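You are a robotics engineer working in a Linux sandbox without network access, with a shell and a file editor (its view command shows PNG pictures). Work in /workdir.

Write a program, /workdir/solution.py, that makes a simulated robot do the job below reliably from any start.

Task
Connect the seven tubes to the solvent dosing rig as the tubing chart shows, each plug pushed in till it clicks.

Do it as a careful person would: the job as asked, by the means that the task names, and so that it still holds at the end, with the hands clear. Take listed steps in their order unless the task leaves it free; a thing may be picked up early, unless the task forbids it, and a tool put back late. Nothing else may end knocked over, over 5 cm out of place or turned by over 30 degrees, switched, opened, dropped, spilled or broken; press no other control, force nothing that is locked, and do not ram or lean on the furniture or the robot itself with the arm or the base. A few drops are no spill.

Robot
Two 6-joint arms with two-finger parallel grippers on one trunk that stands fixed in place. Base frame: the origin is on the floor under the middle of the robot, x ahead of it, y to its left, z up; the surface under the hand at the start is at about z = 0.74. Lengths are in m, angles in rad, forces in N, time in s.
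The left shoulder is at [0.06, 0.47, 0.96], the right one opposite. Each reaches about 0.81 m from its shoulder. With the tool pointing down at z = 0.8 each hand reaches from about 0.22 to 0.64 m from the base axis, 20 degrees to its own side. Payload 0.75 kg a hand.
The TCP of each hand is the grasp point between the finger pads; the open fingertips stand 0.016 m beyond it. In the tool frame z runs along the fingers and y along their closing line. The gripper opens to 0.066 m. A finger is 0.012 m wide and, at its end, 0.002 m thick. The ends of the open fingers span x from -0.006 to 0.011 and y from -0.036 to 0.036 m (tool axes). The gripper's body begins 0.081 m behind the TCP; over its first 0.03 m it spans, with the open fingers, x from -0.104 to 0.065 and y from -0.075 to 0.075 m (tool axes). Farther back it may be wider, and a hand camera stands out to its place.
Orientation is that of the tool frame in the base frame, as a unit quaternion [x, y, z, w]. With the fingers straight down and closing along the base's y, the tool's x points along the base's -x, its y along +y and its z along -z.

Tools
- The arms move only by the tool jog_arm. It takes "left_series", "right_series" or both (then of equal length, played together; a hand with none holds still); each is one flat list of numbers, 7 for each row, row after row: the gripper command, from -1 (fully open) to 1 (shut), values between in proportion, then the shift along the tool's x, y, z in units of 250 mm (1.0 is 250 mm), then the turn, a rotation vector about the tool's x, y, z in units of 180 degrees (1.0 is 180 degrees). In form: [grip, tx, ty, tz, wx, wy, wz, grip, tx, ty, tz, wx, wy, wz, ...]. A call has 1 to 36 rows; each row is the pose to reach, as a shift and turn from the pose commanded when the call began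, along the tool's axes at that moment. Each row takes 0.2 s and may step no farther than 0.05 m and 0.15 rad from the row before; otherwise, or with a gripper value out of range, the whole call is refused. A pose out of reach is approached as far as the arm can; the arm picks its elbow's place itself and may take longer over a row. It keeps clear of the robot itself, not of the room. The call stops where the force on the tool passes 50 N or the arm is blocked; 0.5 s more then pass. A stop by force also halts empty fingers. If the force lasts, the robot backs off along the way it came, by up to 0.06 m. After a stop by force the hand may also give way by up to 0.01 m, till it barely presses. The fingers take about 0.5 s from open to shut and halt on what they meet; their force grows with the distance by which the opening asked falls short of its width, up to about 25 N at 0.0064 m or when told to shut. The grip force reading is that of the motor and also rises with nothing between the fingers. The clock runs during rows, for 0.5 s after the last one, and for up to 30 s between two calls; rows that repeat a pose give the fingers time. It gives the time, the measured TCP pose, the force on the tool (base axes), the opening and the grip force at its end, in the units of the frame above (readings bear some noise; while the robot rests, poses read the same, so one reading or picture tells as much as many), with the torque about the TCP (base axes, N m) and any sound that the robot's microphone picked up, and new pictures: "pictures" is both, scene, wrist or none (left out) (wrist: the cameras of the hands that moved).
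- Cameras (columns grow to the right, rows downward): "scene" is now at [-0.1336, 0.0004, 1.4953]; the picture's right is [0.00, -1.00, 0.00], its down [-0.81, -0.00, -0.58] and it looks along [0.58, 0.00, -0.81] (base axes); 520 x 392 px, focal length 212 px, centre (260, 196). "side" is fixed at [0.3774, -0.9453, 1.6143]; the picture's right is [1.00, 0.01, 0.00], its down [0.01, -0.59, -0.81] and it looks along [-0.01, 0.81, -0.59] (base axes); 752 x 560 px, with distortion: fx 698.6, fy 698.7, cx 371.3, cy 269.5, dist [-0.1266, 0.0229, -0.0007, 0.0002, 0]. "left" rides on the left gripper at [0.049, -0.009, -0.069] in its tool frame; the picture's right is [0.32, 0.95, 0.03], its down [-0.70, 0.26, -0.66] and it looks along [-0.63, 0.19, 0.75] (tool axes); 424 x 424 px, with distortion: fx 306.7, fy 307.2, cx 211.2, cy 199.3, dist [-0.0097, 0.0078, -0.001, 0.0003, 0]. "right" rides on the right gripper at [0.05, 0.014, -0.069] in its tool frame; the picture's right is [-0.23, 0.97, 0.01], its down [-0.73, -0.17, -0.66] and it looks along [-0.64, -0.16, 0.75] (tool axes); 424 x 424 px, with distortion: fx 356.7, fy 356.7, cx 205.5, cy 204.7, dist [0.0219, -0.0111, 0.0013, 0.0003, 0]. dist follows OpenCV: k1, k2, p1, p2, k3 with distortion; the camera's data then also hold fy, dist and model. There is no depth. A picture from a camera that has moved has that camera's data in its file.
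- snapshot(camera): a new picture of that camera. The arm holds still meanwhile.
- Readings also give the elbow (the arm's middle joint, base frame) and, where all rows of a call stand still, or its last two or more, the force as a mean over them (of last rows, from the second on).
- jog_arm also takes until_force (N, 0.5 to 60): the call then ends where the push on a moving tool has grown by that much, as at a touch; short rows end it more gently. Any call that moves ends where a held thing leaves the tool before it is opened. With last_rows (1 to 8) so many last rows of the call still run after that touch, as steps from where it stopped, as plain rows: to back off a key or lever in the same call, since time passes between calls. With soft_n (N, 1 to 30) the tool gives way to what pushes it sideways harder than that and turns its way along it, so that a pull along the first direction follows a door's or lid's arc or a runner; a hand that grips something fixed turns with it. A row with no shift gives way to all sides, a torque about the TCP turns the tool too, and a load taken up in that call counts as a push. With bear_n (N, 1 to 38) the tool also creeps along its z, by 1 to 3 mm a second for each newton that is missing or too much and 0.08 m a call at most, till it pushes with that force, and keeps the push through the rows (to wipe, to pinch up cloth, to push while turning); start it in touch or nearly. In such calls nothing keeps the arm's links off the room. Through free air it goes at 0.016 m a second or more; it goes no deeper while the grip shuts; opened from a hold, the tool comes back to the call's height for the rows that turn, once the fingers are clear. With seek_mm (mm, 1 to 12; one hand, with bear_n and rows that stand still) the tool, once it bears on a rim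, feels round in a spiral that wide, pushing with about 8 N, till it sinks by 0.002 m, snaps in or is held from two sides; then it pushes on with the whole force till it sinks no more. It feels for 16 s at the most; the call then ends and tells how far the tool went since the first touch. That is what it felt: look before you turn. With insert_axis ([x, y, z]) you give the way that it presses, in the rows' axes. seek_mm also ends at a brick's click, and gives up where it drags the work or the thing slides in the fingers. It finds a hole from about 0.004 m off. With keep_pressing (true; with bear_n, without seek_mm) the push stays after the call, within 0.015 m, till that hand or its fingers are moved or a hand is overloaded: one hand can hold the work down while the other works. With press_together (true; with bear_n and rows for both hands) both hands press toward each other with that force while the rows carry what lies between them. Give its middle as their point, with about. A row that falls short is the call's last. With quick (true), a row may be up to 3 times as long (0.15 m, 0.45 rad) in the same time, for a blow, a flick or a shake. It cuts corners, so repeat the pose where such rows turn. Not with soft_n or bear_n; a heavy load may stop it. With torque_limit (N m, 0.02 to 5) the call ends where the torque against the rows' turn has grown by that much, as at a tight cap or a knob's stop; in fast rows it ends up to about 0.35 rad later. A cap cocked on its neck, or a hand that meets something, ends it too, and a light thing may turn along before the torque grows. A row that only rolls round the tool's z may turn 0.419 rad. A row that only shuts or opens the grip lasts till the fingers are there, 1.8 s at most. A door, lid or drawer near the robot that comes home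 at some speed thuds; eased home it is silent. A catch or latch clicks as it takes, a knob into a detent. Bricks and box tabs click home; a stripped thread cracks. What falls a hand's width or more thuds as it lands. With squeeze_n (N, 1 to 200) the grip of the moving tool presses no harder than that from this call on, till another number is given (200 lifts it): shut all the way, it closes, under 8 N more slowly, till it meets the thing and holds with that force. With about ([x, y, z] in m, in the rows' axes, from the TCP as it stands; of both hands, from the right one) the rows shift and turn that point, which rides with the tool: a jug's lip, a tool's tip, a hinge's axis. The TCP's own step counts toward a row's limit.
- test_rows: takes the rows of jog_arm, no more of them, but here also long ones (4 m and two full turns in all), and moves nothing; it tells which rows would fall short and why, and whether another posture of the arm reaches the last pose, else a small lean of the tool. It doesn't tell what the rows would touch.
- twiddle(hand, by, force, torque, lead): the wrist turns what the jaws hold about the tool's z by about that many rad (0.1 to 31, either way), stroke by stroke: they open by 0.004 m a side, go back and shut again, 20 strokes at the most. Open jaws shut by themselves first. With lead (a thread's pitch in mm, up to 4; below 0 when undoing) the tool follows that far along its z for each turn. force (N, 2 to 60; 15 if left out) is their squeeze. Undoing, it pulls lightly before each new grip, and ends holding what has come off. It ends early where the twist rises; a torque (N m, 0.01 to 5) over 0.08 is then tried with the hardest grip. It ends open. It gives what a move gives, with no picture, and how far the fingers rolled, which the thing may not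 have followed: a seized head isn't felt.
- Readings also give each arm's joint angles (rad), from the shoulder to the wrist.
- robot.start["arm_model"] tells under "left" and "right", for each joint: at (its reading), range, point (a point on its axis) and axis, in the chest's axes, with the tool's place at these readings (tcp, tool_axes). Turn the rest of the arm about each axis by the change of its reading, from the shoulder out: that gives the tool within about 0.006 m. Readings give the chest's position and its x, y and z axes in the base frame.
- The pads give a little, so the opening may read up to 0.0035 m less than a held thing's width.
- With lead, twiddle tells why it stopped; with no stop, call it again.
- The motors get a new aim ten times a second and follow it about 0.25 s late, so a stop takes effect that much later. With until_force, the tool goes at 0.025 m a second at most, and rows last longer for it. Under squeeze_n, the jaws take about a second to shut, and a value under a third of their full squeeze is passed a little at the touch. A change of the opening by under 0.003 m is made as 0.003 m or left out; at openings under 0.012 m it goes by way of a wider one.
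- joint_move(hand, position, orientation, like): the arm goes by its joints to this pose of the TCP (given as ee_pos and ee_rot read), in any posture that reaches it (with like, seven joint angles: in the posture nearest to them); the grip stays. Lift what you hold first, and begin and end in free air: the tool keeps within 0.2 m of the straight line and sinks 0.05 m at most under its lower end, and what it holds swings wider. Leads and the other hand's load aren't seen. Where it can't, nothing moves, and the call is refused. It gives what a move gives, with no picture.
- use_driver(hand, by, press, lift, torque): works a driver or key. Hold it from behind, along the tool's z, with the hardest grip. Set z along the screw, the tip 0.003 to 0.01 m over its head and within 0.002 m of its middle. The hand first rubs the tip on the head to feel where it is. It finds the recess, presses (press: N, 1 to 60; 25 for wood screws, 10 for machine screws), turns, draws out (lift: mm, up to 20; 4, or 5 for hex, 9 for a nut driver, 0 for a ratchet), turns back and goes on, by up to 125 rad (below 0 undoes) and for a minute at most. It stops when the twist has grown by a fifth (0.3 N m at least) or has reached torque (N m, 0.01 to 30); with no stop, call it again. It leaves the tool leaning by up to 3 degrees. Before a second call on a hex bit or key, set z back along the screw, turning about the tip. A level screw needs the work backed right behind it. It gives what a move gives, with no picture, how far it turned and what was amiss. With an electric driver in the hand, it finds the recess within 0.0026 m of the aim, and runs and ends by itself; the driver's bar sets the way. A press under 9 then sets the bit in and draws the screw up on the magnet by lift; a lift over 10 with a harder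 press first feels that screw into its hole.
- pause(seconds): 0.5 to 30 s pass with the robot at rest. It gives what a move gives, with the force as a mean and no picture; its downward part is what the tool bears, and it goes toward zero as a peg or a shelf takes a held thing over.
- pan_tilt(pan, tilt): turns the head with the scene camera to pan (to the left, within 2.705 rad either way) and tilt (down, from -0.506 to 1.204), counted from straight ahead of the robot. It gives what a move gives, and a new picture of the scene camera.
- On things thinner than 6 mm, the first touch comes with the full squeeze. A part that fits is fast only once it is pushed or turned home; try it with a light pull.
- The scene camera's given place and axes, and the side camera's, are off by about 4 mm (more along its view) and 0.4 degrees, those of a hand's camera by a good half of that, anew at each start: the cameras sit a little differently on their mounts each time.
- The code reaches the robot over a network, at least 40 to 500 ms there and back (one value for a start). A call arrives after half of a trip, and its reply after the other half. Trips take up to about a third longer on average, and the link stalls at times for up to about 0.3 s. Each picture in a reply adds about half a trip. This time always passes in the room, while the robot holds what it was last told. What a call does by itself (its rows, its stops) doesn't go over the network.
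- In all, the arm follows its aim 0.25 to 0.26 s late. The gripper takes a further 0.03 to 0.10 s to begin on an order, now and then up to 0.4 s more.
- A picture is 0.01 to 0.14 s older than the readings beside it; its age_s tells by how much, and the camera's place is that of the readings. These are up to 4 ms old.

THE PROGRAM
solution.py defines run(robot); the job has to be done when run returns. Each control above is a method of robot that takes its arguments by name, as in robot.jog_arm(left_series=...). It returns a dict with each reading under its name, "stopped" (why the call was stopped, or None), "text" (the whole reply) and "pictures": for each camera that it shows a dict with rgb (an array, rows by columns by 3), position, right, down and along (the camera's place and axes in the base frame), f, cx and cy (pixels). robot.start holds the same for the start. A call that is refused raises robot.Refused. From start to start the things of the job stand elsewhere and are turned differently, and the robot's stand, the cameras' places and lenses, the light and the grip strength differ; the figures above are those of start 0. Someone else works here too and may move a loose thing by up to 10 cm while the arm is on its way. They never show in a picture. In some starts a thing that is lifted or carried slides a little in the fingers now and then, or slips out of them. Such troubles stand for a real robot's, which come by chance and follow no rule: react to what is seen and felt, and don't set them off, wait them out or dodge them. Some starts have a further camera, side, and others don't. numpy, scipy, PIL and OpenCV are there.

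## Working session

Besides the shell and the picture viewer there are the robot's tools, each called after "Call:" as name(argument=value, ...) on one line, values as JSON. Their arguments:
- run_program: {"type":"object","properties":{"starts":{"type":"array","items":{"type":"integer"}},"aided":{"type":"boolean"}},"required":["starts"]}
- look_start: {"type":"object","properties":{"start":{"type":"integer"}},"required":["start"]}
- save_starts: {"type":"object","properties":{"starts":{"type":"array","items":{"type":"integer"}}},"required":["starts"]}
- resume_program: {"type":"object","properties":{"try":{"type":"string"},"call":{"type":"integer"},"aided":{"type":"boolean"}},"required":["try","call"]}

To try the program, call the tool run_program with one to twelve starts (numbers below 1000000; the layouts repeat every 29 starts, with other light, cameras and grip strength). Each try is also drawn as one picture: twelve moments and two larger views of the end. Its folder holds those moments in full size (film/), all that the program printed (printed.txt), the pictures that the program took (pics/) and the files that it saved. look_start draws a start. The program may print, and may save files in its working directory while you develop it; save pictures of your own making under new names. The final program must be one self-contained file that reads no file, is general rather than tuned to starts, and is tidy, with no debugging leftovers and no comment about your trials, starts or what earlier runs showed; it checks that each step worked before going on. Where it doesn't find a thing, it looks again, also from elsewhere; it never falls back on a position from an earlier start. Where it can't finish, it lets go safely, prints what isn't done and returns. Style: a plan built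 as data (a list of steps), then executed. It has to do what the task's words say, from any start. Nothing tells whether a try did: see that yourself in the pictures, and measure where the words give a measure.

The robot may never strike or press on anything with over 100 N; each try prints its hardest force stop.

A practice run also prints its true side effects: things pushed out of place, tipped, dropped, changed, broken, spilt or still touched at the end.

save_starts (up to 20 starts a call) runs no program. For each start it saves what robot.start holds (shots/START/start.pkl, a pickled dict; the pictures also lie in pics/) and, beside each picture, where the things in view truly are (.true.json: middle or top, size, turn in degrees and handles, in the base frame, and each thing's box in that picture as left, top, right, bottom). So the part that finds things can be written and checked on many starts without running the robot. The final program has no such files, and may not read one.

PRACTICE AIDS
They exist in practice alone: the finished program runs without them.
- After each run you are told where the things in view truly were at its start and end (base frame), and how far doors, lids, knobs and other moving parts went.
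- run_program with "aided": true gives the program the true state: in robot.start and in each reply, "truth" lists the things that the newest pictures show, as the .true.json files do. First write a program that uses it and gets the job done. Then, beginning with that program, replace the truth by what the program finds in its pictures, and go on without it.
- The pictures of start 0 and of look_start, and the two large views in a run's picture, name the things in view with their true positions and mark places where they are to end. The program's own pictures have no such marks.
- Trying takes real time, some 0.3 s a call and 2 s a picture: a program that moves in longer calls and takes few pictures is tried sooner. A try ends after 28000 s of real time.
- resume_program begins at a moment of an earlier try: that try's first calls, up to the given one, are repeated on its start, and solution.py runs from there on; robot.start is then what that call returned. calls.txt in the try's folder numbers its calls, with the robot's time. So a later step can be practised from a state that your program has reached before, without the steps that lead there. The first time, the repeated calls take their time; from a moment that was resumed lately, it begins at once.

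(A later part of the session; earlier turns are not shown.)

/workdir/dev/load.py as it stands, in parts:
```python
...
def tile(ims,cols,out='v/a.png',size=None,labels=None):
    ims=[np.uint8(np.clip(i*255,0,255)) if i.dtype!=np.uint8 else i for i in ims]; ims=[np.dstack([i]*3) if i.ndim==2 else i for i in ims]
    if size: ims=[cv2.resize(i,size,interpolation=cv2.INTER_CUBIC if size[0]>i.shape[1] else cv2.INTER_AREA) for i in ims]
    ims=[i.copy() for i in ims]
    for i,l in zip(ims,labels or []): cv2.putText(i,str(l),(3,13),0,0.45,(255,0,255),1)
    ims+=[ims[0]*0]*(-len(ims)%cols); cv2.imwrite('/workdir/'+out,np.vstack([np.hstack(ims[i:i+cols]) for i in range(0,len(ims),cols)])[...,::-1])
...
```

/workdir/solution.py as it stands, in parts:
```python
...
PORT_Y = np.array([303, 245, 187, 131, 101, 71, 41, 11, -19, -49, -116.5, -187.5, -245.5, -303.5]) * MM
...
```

View /workdir/v/a1.png

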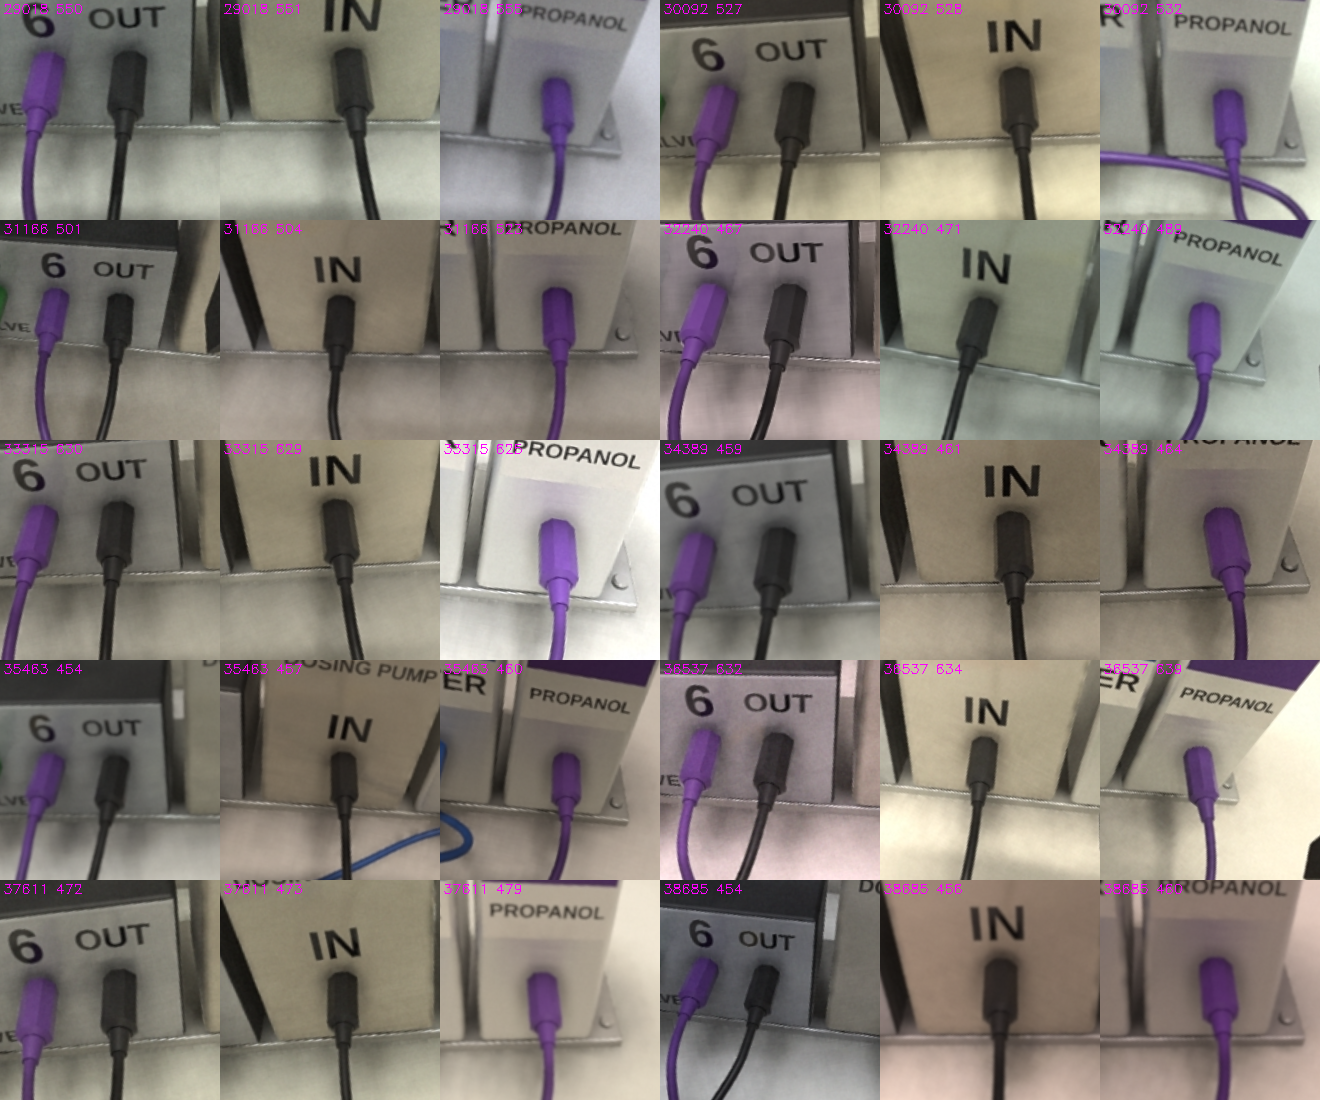

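View /workdir/v/a2.png

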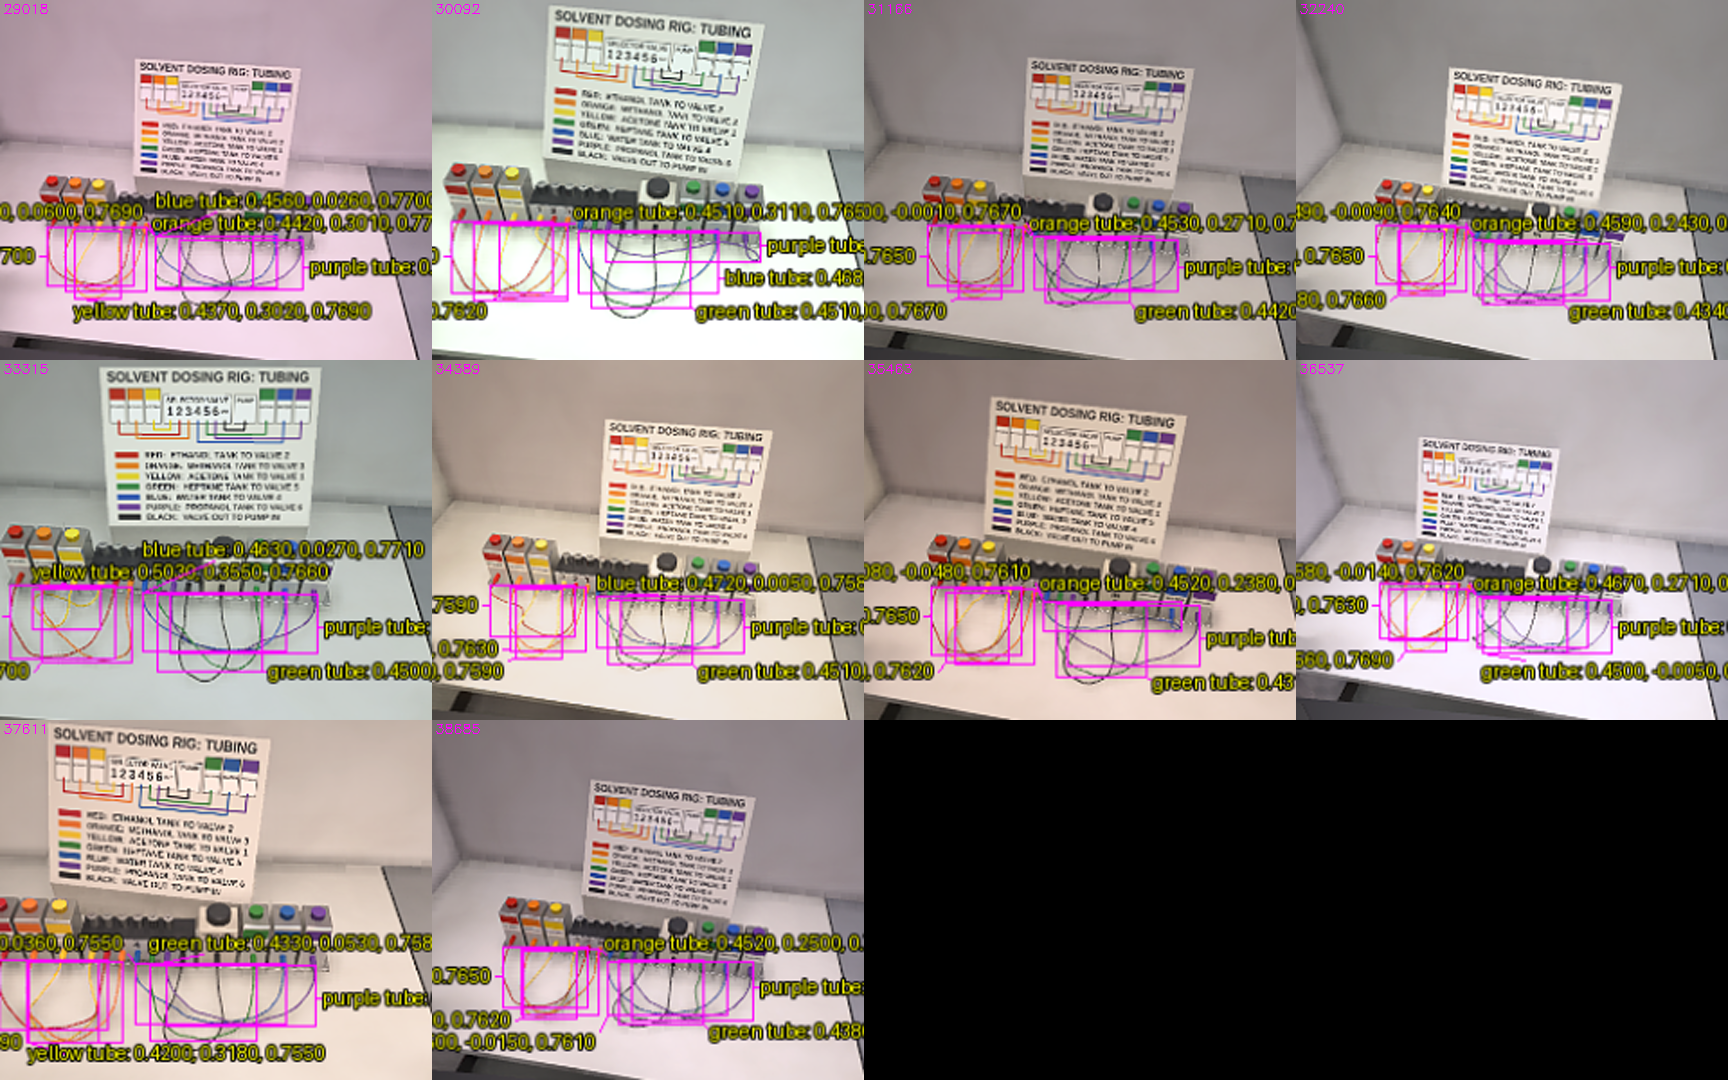

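Call:
run_program(starts=[43507,46416,49302,52203,55110,58005,60914,63811,66722,69606])

```text
start 43507: the program ran to its end; ended at 1643 s after 613 calls; force stops 0; side effects: none; picture: runs/024_start43507/film.png
truly, at the start (base frame, m): red tube middle [0.483, 0.294, 0.74]; red tube plug middle [0.438, 0.52, 0.743], turned 11.0 degrees; red tube plug middle [0.543, 0.071, 0.744], turned 18.0 degrees; orange tube middle [0.24, 0.156, 0.736]; orange tube plug middle [0.28, 0.359, 0.744], turned -63.0 degrees; orange tube plug middle [0.315, -0.053, 0.743], turned 33.0 degrees; yellow tube middle [0.464, 0.183, 0.741]; yellow tube plug middle [0.526, 0.4, 0.743], turned -14.0 degrees; yellow tube plug middle [0.493, -0.023, 0.743], turned 40.0 degrees; green tube middle [0.377, 0.169, 0.74]; green tube plug middle [0.355, 0.395, 0.743], turned 4.0 degrees; green tube plug middle [0.36, -0.059, 0.743], turned -5.0 degrees; blue tube middle [0.536, 0.026, 0.741]; blue tube plug middle [0.524, 0.251, 0.743], turned -6.0 degrees; blue tube plug middle [0.501, -0.192, 0.743], turned -31.0 degrees; purple tube middle [0.36, 0.168, 0.74]
truly, at the end (base frame, m): red tube middle [0.426, 0.353, 0.756]; red tube plug middle [0.528, 0.464, 0.78], turned -87.0 degrees; red tube plug middle [0.54, 0.265, 0.78], turned 95.0 degrees; orange tube middle [0.423, 0.309, 0.76]; orange tube plug middle [0.532, 0.407, 0.78], turned -86.0 degrees; orange tube plug middle [0.541, 0.235, 0.779], turned 99.0 degrees; yellow tube middle [0.49, 0.235, 0.775]; yellow tube plug middle [0.535, 0.35, 0.78], turned -86.0 degrees; yellow tube plug middle [0.537, 0.293, 0.78], turned 99.0 degrees; green tube middle [0.441, 0.084, 0.757]; green tube plug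 middle [0.545, 0.176, 0.78], turned -88.0 degrees; green tube plug middle [0.555, -0.02, 0.78], turned 99.0 degrees; blue tube middle [0.457, 0.058, 0.754]; blue tube plug middle [0.559, -0.076, 0.779], turned 98.0 degrees; purple tube middle [0.464, -0.012, 0.758]; purple tube plug middle [0.546, 0.146, 0.78], turned -83.0 degrees
Setback with the black tube: it caught on a connected tube
All seven tubes are connected as the chart shows.

start 46416: the program ran to its end; ended at 1388 s after 536 calls; force stops 0; side effects: none; picture: runs/024_start46416/film.png
truly, at the start (base frame, m): red tube middle [0.394, 0.276, 0.749]; red tube plug middle [0.412, 0.506, 0.752], turned -3.0 degrees; red tube plug middle [0.368, 0.047, 0.752], turned -6.0 degrees; orange tube middle [0.241, 0.111, 0.747]; orange tube plug middle [0.308, 0.296, 0.752], turned -69.0 degrees; orange tube plug middle [0.331, -0.075, 0.752], turned 38.0 degrees; yellow tube middle [0.448, 0.19, 0.748]; yellow tube plug middle [0.456, 0.421, 0.752], turned -1.0 degrees; yellow tube plug middle [0.446, -0.041, 0.752], turned 6.0 degrees; green tube middle [0.353, 0.036, 0.748]; green tube plug middle [0.361, 0.268, 0.752], turned -2.0 degrees; green tube plug middle [0.345, -0.195, 0.752], turned -2.0 degrees; blue tube middle [0.477, 0.096, 0.749]; blue tube plug middle [0.528, 0.31, 0.752], turned -3.0 degrees; blue tube plug middle [0.515, -0.112, 0.752], turned 12.0 degrees; purple tube middle [0.387, 0.192, 0.751]
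truly, at the end (base frame, m): red tube middle [0.425, 0.367, 0.767]; red tube plug middle [0.533, 0.474, 0.79], turned -88.0 degrees; red tube plug middle [0.536, 0.267, 0.79], turned 91.0 degrees; orange tube middle [0.424, 0.308, 0.767]; orange tube plug middle [0.533, 0.414, 0.789], turned -88.0 degrees; orange tube plug middle [0.537, 0.236, 0.789], turned 92.0 degrees; yellow tube middle [0.492, 0.24, 0.787]; yellow tube plug middle [0.535, 0.355, 0.79], turned -88.0 degrees; yellow tube plug middle [0.536, 0.297, 0.789], turned 98.0 degrees; green tube middle [0.428, 0.072, 0.764]; green tube plug middle [0.538, 0.175, 0.789], turned -83.0 degrees; green tube plug middle [0.541, -0.028, 0.789], turned 96.0 degrees; blue tube middle [0.488, 0.026, 0.782]; blue tube plug middle [0.538, 0.205, 0.789], turned 89.0 degrees; blue tube plug middle [0.542, -0.088, 0.789], turned -92.0 degrees; purple tube middle [0.444, 0.001, 0.772]
All seven tubes are connected as the chart shows.

start 49302: the program ran to its end; ended at 1238 s after 448 calls; force stops 0; side effects: none; picture: runs/024_start49302/film.png
truly, at the start (base frame, m): red tube middle [0.35, 0.164, 0.749]; red tube plug middle [0.347, 0.392, 0.751], turned 21.0 degrees; red tube plug middle [0.369, -0.063, 0.751], turned 21.0 degrees; orange tube middle [0.262, 0.025, 0.748]; orange tube plug middle [0.248, 0.235, 0.751], turned 38.0 degrees; orange tube plug middle [0.274, -0.189, 0.751], turned 29.0 degrees; yellow tube middle [0.441, 0.176, 0.748]; yellow tube plug middle [0.455, 0.395, 0.751], turned 6.0 degrees; yellow tube plug middle [0.468, -0.041, 0.751], turned 17.0 degrees; green tube middle [0.327, 0.064, 0.748]; green tube plug middle [0.333, 0.296, 0.751], turned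 -1.0 degrees; green tube plug middle [0.322, -0.168, 0.751], turned -1.0 degrees; blue tube middle [0.497, 0.138, 0.748]; blue tube plug middle [0.519, 0.356, 0.751], turned -27.0 degrees; blue tube plug middle [0.499, -0.085, 0.751], turned -21.0 degrees; purple tube middle [0.368, 0.263, 0.748]
truly, at the end (base frame, m): red tube middle [0.409, 0.345, 0.77]; red tube plug middle [0.521, 0.45, 0.79], turned -90.0 degrees; red tube plug middle [0.519, 0.237, 0.79], turned -91.0 degrees; orange tube middle [0.405, 0.302, 0.768]; orange tube plug middle [0.52, 0.389, 0.79], turned -87.0 degrees; orange tube plug middle [0.518, 0.205, 0.789], turned 95.0 degrees; yellow tube middle [0.408, 0.322, 0.769]; yellow tube plug middle [0.52, 0.328, 0.79], turned 90.0 degrees; yellow tube plug middle [0.519, 0.268, 0.79], turned -90.0 degrees; green tube middle [0.406, 0.043, 0.766]; green tube plug middle [0.518, 0.142, 0.79], turned -87.0 degrees; green tube plug middle [0.516, -0.067, 0.79], turned 90.0 degrees; blue tube middle [0.425, 0.026, 0.765]; blue tube plug middle [0.518, 0.174, 0.79], turned -90.0 degrees; blue tube plug middle [0.515, -0.129, 0.79], turned 90.0 degrees; purple tube middle [0.425, -0.032, 0.772]
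All seven tubes are connected as the chart shows.

start 52203: the program ran to its end; ended at 1028 s after 398 calls; force stops 0; side effects: none; picture: runs/024_start52203/film.png
truly, at the start (base frame, m): red tube middle [0.352, 0.124, 0.734]; red tube plug middle [0.38, 0.351, 0.737], turned -8.0 degrees; red tube plug middle [0.361, -0.105, 0.737], turned 12.0 degrees; orange tube middle [0.226, 0.049, 0.734]; orange tube plug middle [0.252, 0.278, 0.737], turned -6.0 degrees; orange tube plug middle [0.202, -0.181, 0.737], turned -6.0 degrees; yellow tube middle [0.462, 0.164, 0.734]; yellow tube plug middle [0.489, 0.392, 0.737], turned -4.0 degrees; yellow tube plug middle [0.459, -0.064, 0.737], turned -1.0 degrees; green tube middle [0.291, 0.047, 0.734]; green tube plug middle [0.332, 0.273, 0.737], turned -11.0 degrees; green tube plug middle [0.302, -0.175, 0.737], turned 29.0 degrees; blue tube middle [0.412, 0.059, 0.735]; blue tube plug middle [0.511, 0.246, 0.738], turned -43.0 degrees; blue tube plug middle [0.364, -0.156, 0.737], turned -30.0 degrees; purple tube middle [0.274, 0.174, 0.734]
truly, at the end (base frame, m): red tube middle [0.432, 0.314, 0.75]; red tube plug middle [0.537, 0.376, 0.774], turned -96.0 degrees; red tube plug middle [0.513, 0.176, 0.774], turned 84.0 degrees; orange tube middle [0.407, 0.248, 0.754]; orange tube plug middle [0.53, 0.318, 0.774], turned -96.0 degrees; orange tube plug middle [0.51, 0.146, 0.774], turned -97.0 degrees; yellow tube middle [0.405, 0.241, 0.75]; yellow tube plug middle [0.523, 0.261, 0.774], turned -96.0 degrees; yellow tube plug middle [0.516, 0.205, 0.774], turned 87.0 degrees; green tube middle [0.38, 0.002, 0.752]; green tube plug middle [0.503, 0.087, 0.774],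 turned -95.0 degrees; green tube plug middle [0.479, -0.109, 0.774], turned 86.0 degrees; blue tube middle [0.395, -0.008, 0.753]; blue tube plug middle [0.506, 0.116, 0.774], turned -96.0 degrees; blue tube plug middle [0.473, -0.166, 0.774], turned 83.0 degrees; purple tube middle [0.385, -0.071, 0.753]
Setback: no clear way for the left arm
Setback: no clear way for the left arm
Setback: no clear way for the left arm
All seven tubes are connected as the chart shows.

start 55110: the program ran to its end; ended at 1154 s after 461 calls; force stops 0; side effects: none; picture: runs/024_start55110/film.png
truly, at the start (base frame, m): red tube middle [0.379, 0.246, 0.75]; red tube plug middle [0.459, 0.459, 0.754], turned -15.0 degrees; red tube plug middle [0.381, 0.033, 0.754], turned 30.0 degrees; orange tube middle [0.303, 0.096, 0.75]; orange tube plug middle [0.275, 0.318, 0.754], turned 13.0 degrees; orange tube plug middle [0.275, -0.123, 0.754], turned -12.0 degrees; yellow tube middle [0.505, 0.187, 0.75]; yellow tube plug middle [0.513, 0.414, 0.754], turned 11.0 degrees; yellow tube plug middle [0.453, -0.036, 0.754], turned -10.0 degrees; green tube middle [0.334, 0.106, 0.753]; green tube plug middle [0.369, 0.333, 0.754], turned -16.0 degrees; green tube plug middle [0.332, -0.122, 0.754], turned -5.0 degrees; blue tube middle [0.503, 0.057, 0.751]; blue tube plug middle [0.475, 0.283, 0.754], turned -1.0 degrees; blue tube plug middle [0.474, -0.16, 0.754], turned -33.0 degrees; purple tube middle [0.32, 0.223, 0.752]
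truly, at the end (base frame, m): red tube middle [0.446, 0.352, 0.766]; red tube plug middle [0.555, 0.456, 0.791], turned -86.0 degrees; red tube plug middle [0.554, 0.249, 0.791], turned 93.0 degrees; orange tube middle [0.444, 0.321, 0.767]; orange tube plug middle [0.554, 0.396, 0.791], turned -87.0 degrees; orange tube plug middle [0.554, 0.218, 0.791], turned 98.0 degrees; yellow tube middle [0.5, 0.336, 0.769]; yellow tube plug middle [0.555, 0.337, 0.791], turned -89.0 degrees; yellow tube plug middle [0.554, 0.279, 0.792], turned 91.0 degrees; green tube middle [0.444, 0.046, 0.77]; green tube plug middle [0.553, 0.157, 0.791], turned -88.0 degrees; green tube plug middle [0.552, -0.046, 0.791], turned 92.0 degrees; blue tube middle [0.459, 0.042, 0.767]; blue tube plug middle [0.554, 0.188, 0.791], turned -89.0 degrees; blue tube plug middle [0.552, -0.105, 0.791], turned 93.0 degrees; purple tube middle [0.456, -0.017, 0.77]
All seven tubes are connected as the chart shows.

start 58005: the program ran to its end; ended at 1103 s after 411 calls; force stops 0; side effects: none; picture: runs/024_start58005/film.png
truly, at the start (base frame, m): red tube middle [0.437, 0.208, 0.742]; red tube plug middle [0.406, 0.436, 0.745], turned 9.0 degrees; red tube plug middle [0.467, -0.02, 0.745], turned 3.0 degrees; orange tube middle [0.225, 0.022, 0.741]; orange tube plug middle [0.229, 0.247, 0.745], turned -12.0 degrees; orange tube plug middle [0.222, -0.204, 0.745], turned -10.0 degrees; yellow tube middle [0.43, 0.107, 0.744]; yellow tube plug middle [0.466, 0.333, 0.745], turned -20.0 degrees; yellow tube plug middle [0.397, -0.121, 0.745], turned -6.0 degrees; green tube middle [0.3, -0.04, 0.741]; green tube plug middle [0.33, 0.188, 0.745], turned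 -2.0 degrees; green tube plug middle [0.272, -0.269, 0.745], turned -3.0 degrees; blue tube middle [0.446, -0.01, 0.741]; blue tube plug middle [0.495, 0.216, 0.745], turned -12.0 degrees; blue tube plug middle [0.397, -0.236, 0.745], turned -13.0 degrees; purple tube middle [0.279, 0.101, 0.742]
truly, at the end (base frame, m): red tube middle [0.418, 0.282, 0.761]; red tube plug middle [0.517, 0.167, 0.781], turned -96.0 degrees; orange tube middle [0.413, 0.247, 0.762]; orange tube plug middle [0.534, 0.31, 0.781], turned -92.0 degrees; orange tube plug middle [0.514, 0.138, 0.782], turned 84.0 degrees; yellow tube middle [0.417, 0.261, 0.76]; yellow tube plug middle [0.527, 0.253, 0.781], turned -96.0 degrees; yellow tube plug middle [0.521, 0.197, 0.781], turned 87.0 degrees; green tube middle [0.384, -0.011, 0.761]; green tube plug middle [0.507, 0.078, 0.781], turned -93.0 degrees; green tube plug middle [0.484, -0.119, 0.781], turned 87.0 degrees; blue tube middle [0.404, -0.02, 0.759]; blue tube plug middle [0.51, 0.108, 0.782], turned -96.0 degrees; blue tube plug middle [0.477, -0.177, 0.782], turned -98.0 degrees; purple tube middle [0.39, -0.082, 0.764]; purple tube plug middle [0.504, 0.048, 0.782], turned 83.0 degrees
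All seven tubes are connected as the chart shows.

start 60914: the program ran to its end; ended at 1253 s after 468 calls; force stops 0; side effects: none; picture: runs/024_start60914/film.png
truly, at the start (base frame, m): red tube middle [0.395, 0.219, 0.743]; red tube plug middle [0.429, 0.438, 0.746], turned -25.0 degrees; red tube plug middle [0.431, -0.006, 0.746], turned 5.0 degrees; orange tube middle [0.302, 0.1, 0.743]; orange tube plug middle [0.286, 0.332, 0.746], turned 4.0 degrees; orange tube plug middle [0.318, -0.131, 0.746], turned 4.0 degrees; yellow tube middle [0.492, 0.323, 0.743]; yellow tube plug middle [0.443, 0.55, 0.746], turned 12.0 degrees; yellow tube plug middle [0.541, 0.096, 0.746], turned 12.0 degrees; green tube middle [0.355, 0.107, 0.743]; green tube plug middle [0.343, 0.339, 0.746], turned 2.0 degrees; green tube plug middle [0.368, -0.125, 0.746], turned 3.0 degrees; blue tube middle [0.476, 0.121, 0.744]; blue tube plug middle [0.523, 0.344, 0.747], turned -26.0 degrees; blue tube plug middle [0.456, -0.107, 0.746], turned -15.0 degrees; purple tube middle [0.331, 0.282, 0.743]
truly, at the end (base frame, m): red tube middle [0.431, 0.372, 0.76]; red tube plug middle [0.539, 0.484, 0.785], turned -84.0 degrees; red tube plug middle [0.543, 0.271, 0.785], turned 95.0 degrees; orange tube middle [0.427, 0.331, 0.764]; orange tube plug middle [0.54, 0.423, 0.785], turned -86.0 degrees; orange tube plug middle [0.544, 0.239, 0.784], turned 100.0 degrees; yellow tube middle [0.424, 0.329, 0.761]; yellow tube plug middle [0.541, 0.362, 0.785], turned -85.0 degrees; yellow tube plug middle [0.543, 0.302, 0.785], turned 95.0 degrees; green tube middle [0.437, 0.069, 0.762]; green tube plug middle [0.546, 0.176, 0.785], turned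 -86.0 degrees; green tube plug middle [0.551, -0.033, 0.785], turned 96.0 degrees; blue tube middle [0.455, 0.056, 0.764]; blue tube plug middle [0.545, 0.208, 0.785], turned -89.0 degrees; blue tube plug middle [0.551, -0.094, 0.785], turned -89.0 degrees; purple tube middle [0.455, -0.007, 0.768]
All seven tubes are connected as the chart shows.

start 63811: the program ran to its end; ended at 1205 s after 453 calls; force stops 0; side effects: none; picture: runs/024_start63811/film.png
truly, at the start (base frame, m): red tube middle [0.379, 0.195, 0.746]; red tube plug middle [0.363, 0.426, 0.749], turned 4.0 degrees; red tube plug middle [0.396, -0.037, 0.749], turned 4.0 degrees; orange tube middle [0.242, 0.006, 0.744]; orange tube plug middle [0.284, 0.224, 0.749], turned -25.0 degrees; orange tube plug middle [0.306, -0.204, 0.749], turned 43.0 degrees; yellow tube middle [0.453, 0.244, 0.749]; yellow tube plug middle [0.461, 0.463, 0.75], turned 23.0 degrees; yellow tube plug middle [0.507, 0.033, 0.753], turned 33.0 degrees; green tube middle [0.35, 0.036, 0.746]; green tube plug middle [0.362, 0.268, 0.749], turned -3.0 degrees; green tube plug middle [0.339, -0.195, 0.749], turned -3.0 degrees; blue tube middle [0.505, 0.04, 0.746]; blue tube plug middle [0.509, 0.271, 0.749], turned -13.0 degrees; blue tube plug middle [0.499, -0.19, 0.749], turned -14.0 degrees; purple tube middle [0.322, 0.164, 0.746]
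truly, at the end (base frame, m): red tube middle [0.425, 0.35, 0.766]; red tube plug middle [0.535, 0.458, 0.787], turned -84.0 degrees; red tube plug middle [0.537, 0.247, 0.788], turned 93.0 degrees; orange tube middle [0.422, 0.314, 0.766]; orange tube plug middle [0.536, 0.397, 0.787], turned -85.0 degrees; orange tube plug middle [0.537, 0.216, 0.788], turned 92.0 degrees; yellow tube middle [0.428, 0.33, 0.763]; yellow tube plug middle [0.536, 0.337, 0.787], turned -86.0 degrees; yellow tube plug middle [0.537, 0.278, 0.788], turned 93.0 degrees; green tube middle [0.428, 0.05, 0.765]; green tube plug middle [0.538, 0.153, 0.788], turned -85.0 degrees; green tube plug middle [0.54, -0.053, 0.787], turned 95.0 degrees; blue tube middle [0.447, 0.03, 0.763]; blue tube plug middle [0.537, 0.184, 0.788], turned -90.0 degrees; blue tube plug middle [0.541, -0.114, 0.788], turned 92.0 degrees; purple tube middle [0.444, -0.027, 0.77]
All seven tubes are connected as the chart shows.

start 66722: the program ran to its end; ended at 1376 s after 551 calls; force stops 0; side effects: none; picture: runs/024_start66722/film.png
truly, at the start (base frame, m): red tube middle [0.37, 0.225, 0.735]; red tube plug middle [0.38, 0.455, 0.737], turned -180.0 degrees; red tube plug middle [0.333, -0.002, 0.737], turned -18.0 degrees; orange tube middle [0.32, 0.086, 0.733]; orange tube plug middle [0.276, 0.295, 0.737], turned 10.0 degrees; orange tube plug middle [0.268, -0.126, 0.737], turned -19.0 degrees; yellow tube middle [0.529, 0.221, 0.733]; yellow tube plug middle [0.542, 0.446, 0.737], turned 7.0 degrees; yellow tube plug middle [0.447, 0.01, 0.737], turned -30.0 degrees; green tube middle [0.273, 0.067, 0.734]; green tube plug middle [0.34, 0.286, 0.737], turned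 -24.0 degrees; green tube plug middle [0.254, -0.153, 0.737], turned 20.0 degrees; blue tube middle [0.505, 0.016, 0.734]; blue tube plug middle [0.471, 0.236, 0.737], turned 26.0 degrees; blue tube plug middle [0.478, -0.211, 0.737], turned -4.0 degrees; purple tube middle [0.42, 0.121, 0.735]
truly, at the end (base frame, m): red tube middle [0.457, 0.312, 0.755]; red tube plug middle [0.575, 0.414, 0.774], turned 86.0 degrees; red tube plug middle [0.561, 0.21, 0.774], turned 86.0 degrees; orange tube middle [0.455, 0.256, 0.754]; orange tube plug middle [0.571, 0.355, 0.774], turned -93.0 degrees; orange tube plug middle [0.558, 0.179, 0.774], turned 86.0 degrees; yellow tube middle [0.449, 0.289, 0.75]; yellow tube plug middle [0.567, 0.297, 0.774], turned -93.0 degrees; yellow tube plug middle [0.562, 0.24, 0.774], turned 90.0 degrees; green tube middle [0.456, 0.065, 0.767]; green tube plug middle [0.554, 0.119, 0.774], turned -93.0 degrees; green tube plug middle [0.54, -0.081, 0.775], turned 81.0 degrees; blue tube middle [0.451, 0.011, 0.749]; blue tube plug middle [0.555, 0.149, 0.773], turned -87.0 degrees; blue tube plug middle [0.537, -0.14, 0.774], turned 87.0 degrees; purple tube middle [0.464, -0.056, 0.751]
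Setback with the yellow tube: the plug is the wrong way round in the fingers
All seven tubes are connected as the chart shows.

start 69606: the program ran to its end; ended at 1174 s after 445 calls; force stops 0; side effects: none; picture: runs/024_start69606/film.png
truly, at the start (base frame, m): red tube middle [0.4, 0.258, 0.734]; red tube plug middle [0.343, 0.461, 0.737], turned 53.0 degrees; red tube plug middle [0.388, 0.031, 0.737], turned 1.0 degrees; orange tube middle [0.275, 0.063, 0.734]; orange tube plug middle [0.299, 0.291, 0.737], turned -12.0 degrees; orange tube plug middle [0.291, -0.166, 0.737], turned 9.0 degrees; yellow tube middle [0.463, 0.305, 0.736]; yellow tube plug middle [0.407, 0.518, 0.737], turned -1.0 degrees; yellow tube plug middle [0.434, 0.11, 0.738], turned -59.0 degrees; green tube middle [0.346, 0.082, 0.735]; green tube plug middle [0.353, 0.309, 0.737], turned -21.0 degrees; green tube plug middle [0.336, -0.142, 0.737], turned -20.0 degrees; blue tube middle [0.491, 0.234, 0.735]; blue tube plug middle [0.519, 0.461, 0.737], turned -12.0 degrees; blue tube plug middle [0.5, 0.004, 0.737], turned 0.0 degrees; purple tube middle [0.335, 0.193, 0.734]
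truly, at the end (base frame, m): red tube middle [0.418, 0.359, 0.754]; red tube plug middle [0.525, 0.463, 0.774], turned 91.0 degrees; red tube plug middle [0.532, 0.263, 0.774], turned 92.0 degrees; orange tube middle [0.415, 0.317, 0.754]; orange tube plug middle [0.527, 0.406, 0.774], turned -88.0 degrees; orange tube plug middle [0.533, 0.233, 0.774], turned 92.0 degrees; yellow tube middle [0.417, 0.34, 0.751]; yellow tube plug middle [0.529, 0.349, 0.774], turned 89.0 degrees; green tube middle [0.428, 0.069, 0.752]; green tube plug middle [0.535, 0.174, 0.774], turned 89.0 degrees; green tube plug middle [0.542, -0.023, 0.774], turned 93.0 degrees; blue tube middle [0.443, 0.061, 0.752]; blue tube plug middle [0.534, 0.203, 0.774], turned -85.0 degrees; blue tube plug middle [0.544, -0.08, 0.774], turned -102.0 degrees; purple tube middle [0.443, -0.001, 0.755]; purple tube plug middle [0.536, 0.144, 0.774], turned -85.0 degrees
All seven tubes are connected as the chart shows.
```

```bash
cd /workdir; md5sum solution.py; cat > /tmp/a.py <<'E'
exec(open('/workdir/dev/load.py').read())
# (port, x, y) from the truth lines
ends={43507:[(0,.528,.464),(4,.54,.265),(1,.532,.407),(5,.541,.235),(2,.535,.35),(3,.537,.293),(7,.545,.176),(11,.555,-.02),(12,.559,-.076),(8,.546,.146)],
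46416:[(0,.533,.474),(4,.536,.267),(1,.533,.414),(5,.537,.236),(2,.535,.355),(3,.536,.297),(7,.538,.175),(11,.541,-.028),(6,.538,.205),(12,.542,-.088)],
49302:[(0,.521,.45),(4,.519,.237),(1,.52,.389),(5,.518,.205),(2,.52,.328),(3,.519,.268),(7,.518,.142),(11,.516,-.067),(6,.518,.174),(12,.515,-.129)],
52203:[(0,.537,.376),(4,.513,.176),(1,.53,.318),(5,.51,.146),(2,.523,.261),(3,.516,.205),(7,.503,.087),(11,.479,-.109),(6,.506,.116),(12,.473,-.166)],
55110:[(0,.555,.456),(4,.554,.249),(1,.554,.396),(5,.554,.218),(2,.555,.337),(3,.554,.279),(7,.553,.157),(11,.552,-.046),(6,.554,.188),(12,.552,-.105)],
58005:[(4,.517,.167),(1,.534,.31),(5,.514,.138),(2,.527,.253),(3,.521,.197),(7,.507,.078),(11,.484,-.119),(6,.51,.108),(12,.477,-.177),(8,.504,.048)],
60914:[(0,.539,.484),(4,.543,.271),(1,.54,.423),(5,.544,.239),(2,.541,.362),(3,.543,.302),(7,.546,.176),(11,.551,-.033),(6,.545,.208),(12,.551,-.094)],
63811:[(0,.535,.458),(4,.537,.247),(1,.536,.397),(5,.537,.216),(2,.536,.337),(3,.537,.278),(7,.538,.153),(11,.54,-.053),(6,.537,.184),(12,.541,-.114)],
66722:[(0,.575,.414),(4,.561,.21),(1,.571,.355),(5,.558,.179),(2,.567,.297),(3,.562,.24),(7,.554,.119),(11,.54,-.081),(6,.555,.149),(12,.537,-.14)],
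69606:[(0,.525,.463),(4,.532,.263),(1,.527,.406),(5,.533,.233),(2,.529,.349),(7,.535,.174),(11,.542,-.023),(6,.534,.203),(12,.544,-.08),(8,.536,.144)]}
Z=dict(zip(ends,(.78,.789,.79,.774,.791,.781,.785,.787,.774,.774)))
ims=[];L=[];charts=[]
for s,P in ends.items():
    P=np.array(P); py=np.array(PORT_Y)[P[:,0].astype(int)]; fit=np.polyfit(py,P[:,1:],1); r=P[:,1:]-(np.outer(py,fit[0])+fit[1])
    print(s,'off its port by at most',np.round(abs(r).max(0)*1e3,1),'mm')
    n=f'024_start{s}'
    F=sorted((f for f in glob.glob(f'runs/{n}/pics/*.png') if 'scene' not in f and 'side' not in f),key=lambda f:int(os.path.basename(f).split('_')[0]))[-20:]
    for port in (0,3.5,6,8.5,10,13):
        p=np.r_[np.interp(port,range(14),PORT_Y)*fit[0]+fit[1],Z[s]]
        best=None
        for k,f in enumerate(F):
            J=json.load(open(f[:-3]+'json')); d=p-J['position']; z=d@J['along']
            uv=np.array([d@J['right'],d@J['down']])/z*J['f']+[J['cx'],J['cy']]
            c=np.linalg.norm(uv-212)+1000*(not 0.14<z<0.27)-2*k
            if best is None or c<best[0]: best=(c,f,uv,J)
        c,f,uv,J=best; im=cv2.imread(f)[...,::-1]
        M=cv2.getRotationMatrix2D(tuple(map(float,uv)),np.degrees(np.arctan2(-J['down'][1],-J['right'][1])),1.0); M[:,2]+=np.array([100,85])-uv
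        ims.append(cv2.warpAffine(im,M,(200,150))); L.append(f'{s} {os.path.basename(f)[:3]}')
    charts.append(cv2.imread(f'runs/{n}/film.png')[660:860,210:450,::-1])
tile(ims,6,out='v/a1.png',labels=L); tile(charts,4,out='v/a2.png',size=(384,320),labels=list(ends))
E
python3 /tmp/a.py; cat runs/024_start52203/printed.txt; ls runs/024_start52203/pics/*.png | xargs -n1 basename | sort -n | sed 's/.png//; s/_left/L/; s/_right/R/' | tr '\n' ' '
```

```text
eaf3c82da568f04dc51775cb3a5c2178  solution.py
43507 off its port by at most [0.9 1.3] mm
46416 off its port by at most [0.8 0.5] mm
49302 off its port by at most [0.5 0.6] mm
52203 off its port by at most [0.6 0.6] mm
55110 off its port by at most [0.7 0.7] mm
58005 off its port by at most [0.6 0.5] mm
60914 off its port by at most [0.7 0.6] mm
63811 off its port by at most [0.7 0.6] mm
66722 off its port by at most [1.3 0.5] mm
69606 off its port by at most [0.1 0.7] mm
Setback: no clear way for the left arm
Setback: no clear way for the left arm
Setback: no clear way for the left arm
All seven tubes are connected as the chart shows.
000L 000R 000_scene 000_side 003_scene 004R 005R 007R 008R 009R 011R 012R 013R 016L 018L 019L 020L 022L 023L 024L 026L 027L 028L 030L 032R 035L 048L 050R 053L 060L 073L 074R 077L 085L 098L 099R 102L 115L 116R 119R 126R 139R 140L 143L 150L 163L 164R 166L 173L 187L 188R 191R 197R 208R 209L 212L 224L 225R 227L 234L 244L 246R 248L 255L 268L 269R 272L 282L 283R 286L 293L 305L 306L 307L 308L 310R 311R 312L 314L 321L 332L 333R 336L 347L 348R 350R 357R 367R 368L 370L 378L 389L 390R 393L 400L 411L 412R 415L 421L 432L 433L 434L 435L 436L 437L 438L 439L 440L 442L 444R 445R 446R 447R 
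```

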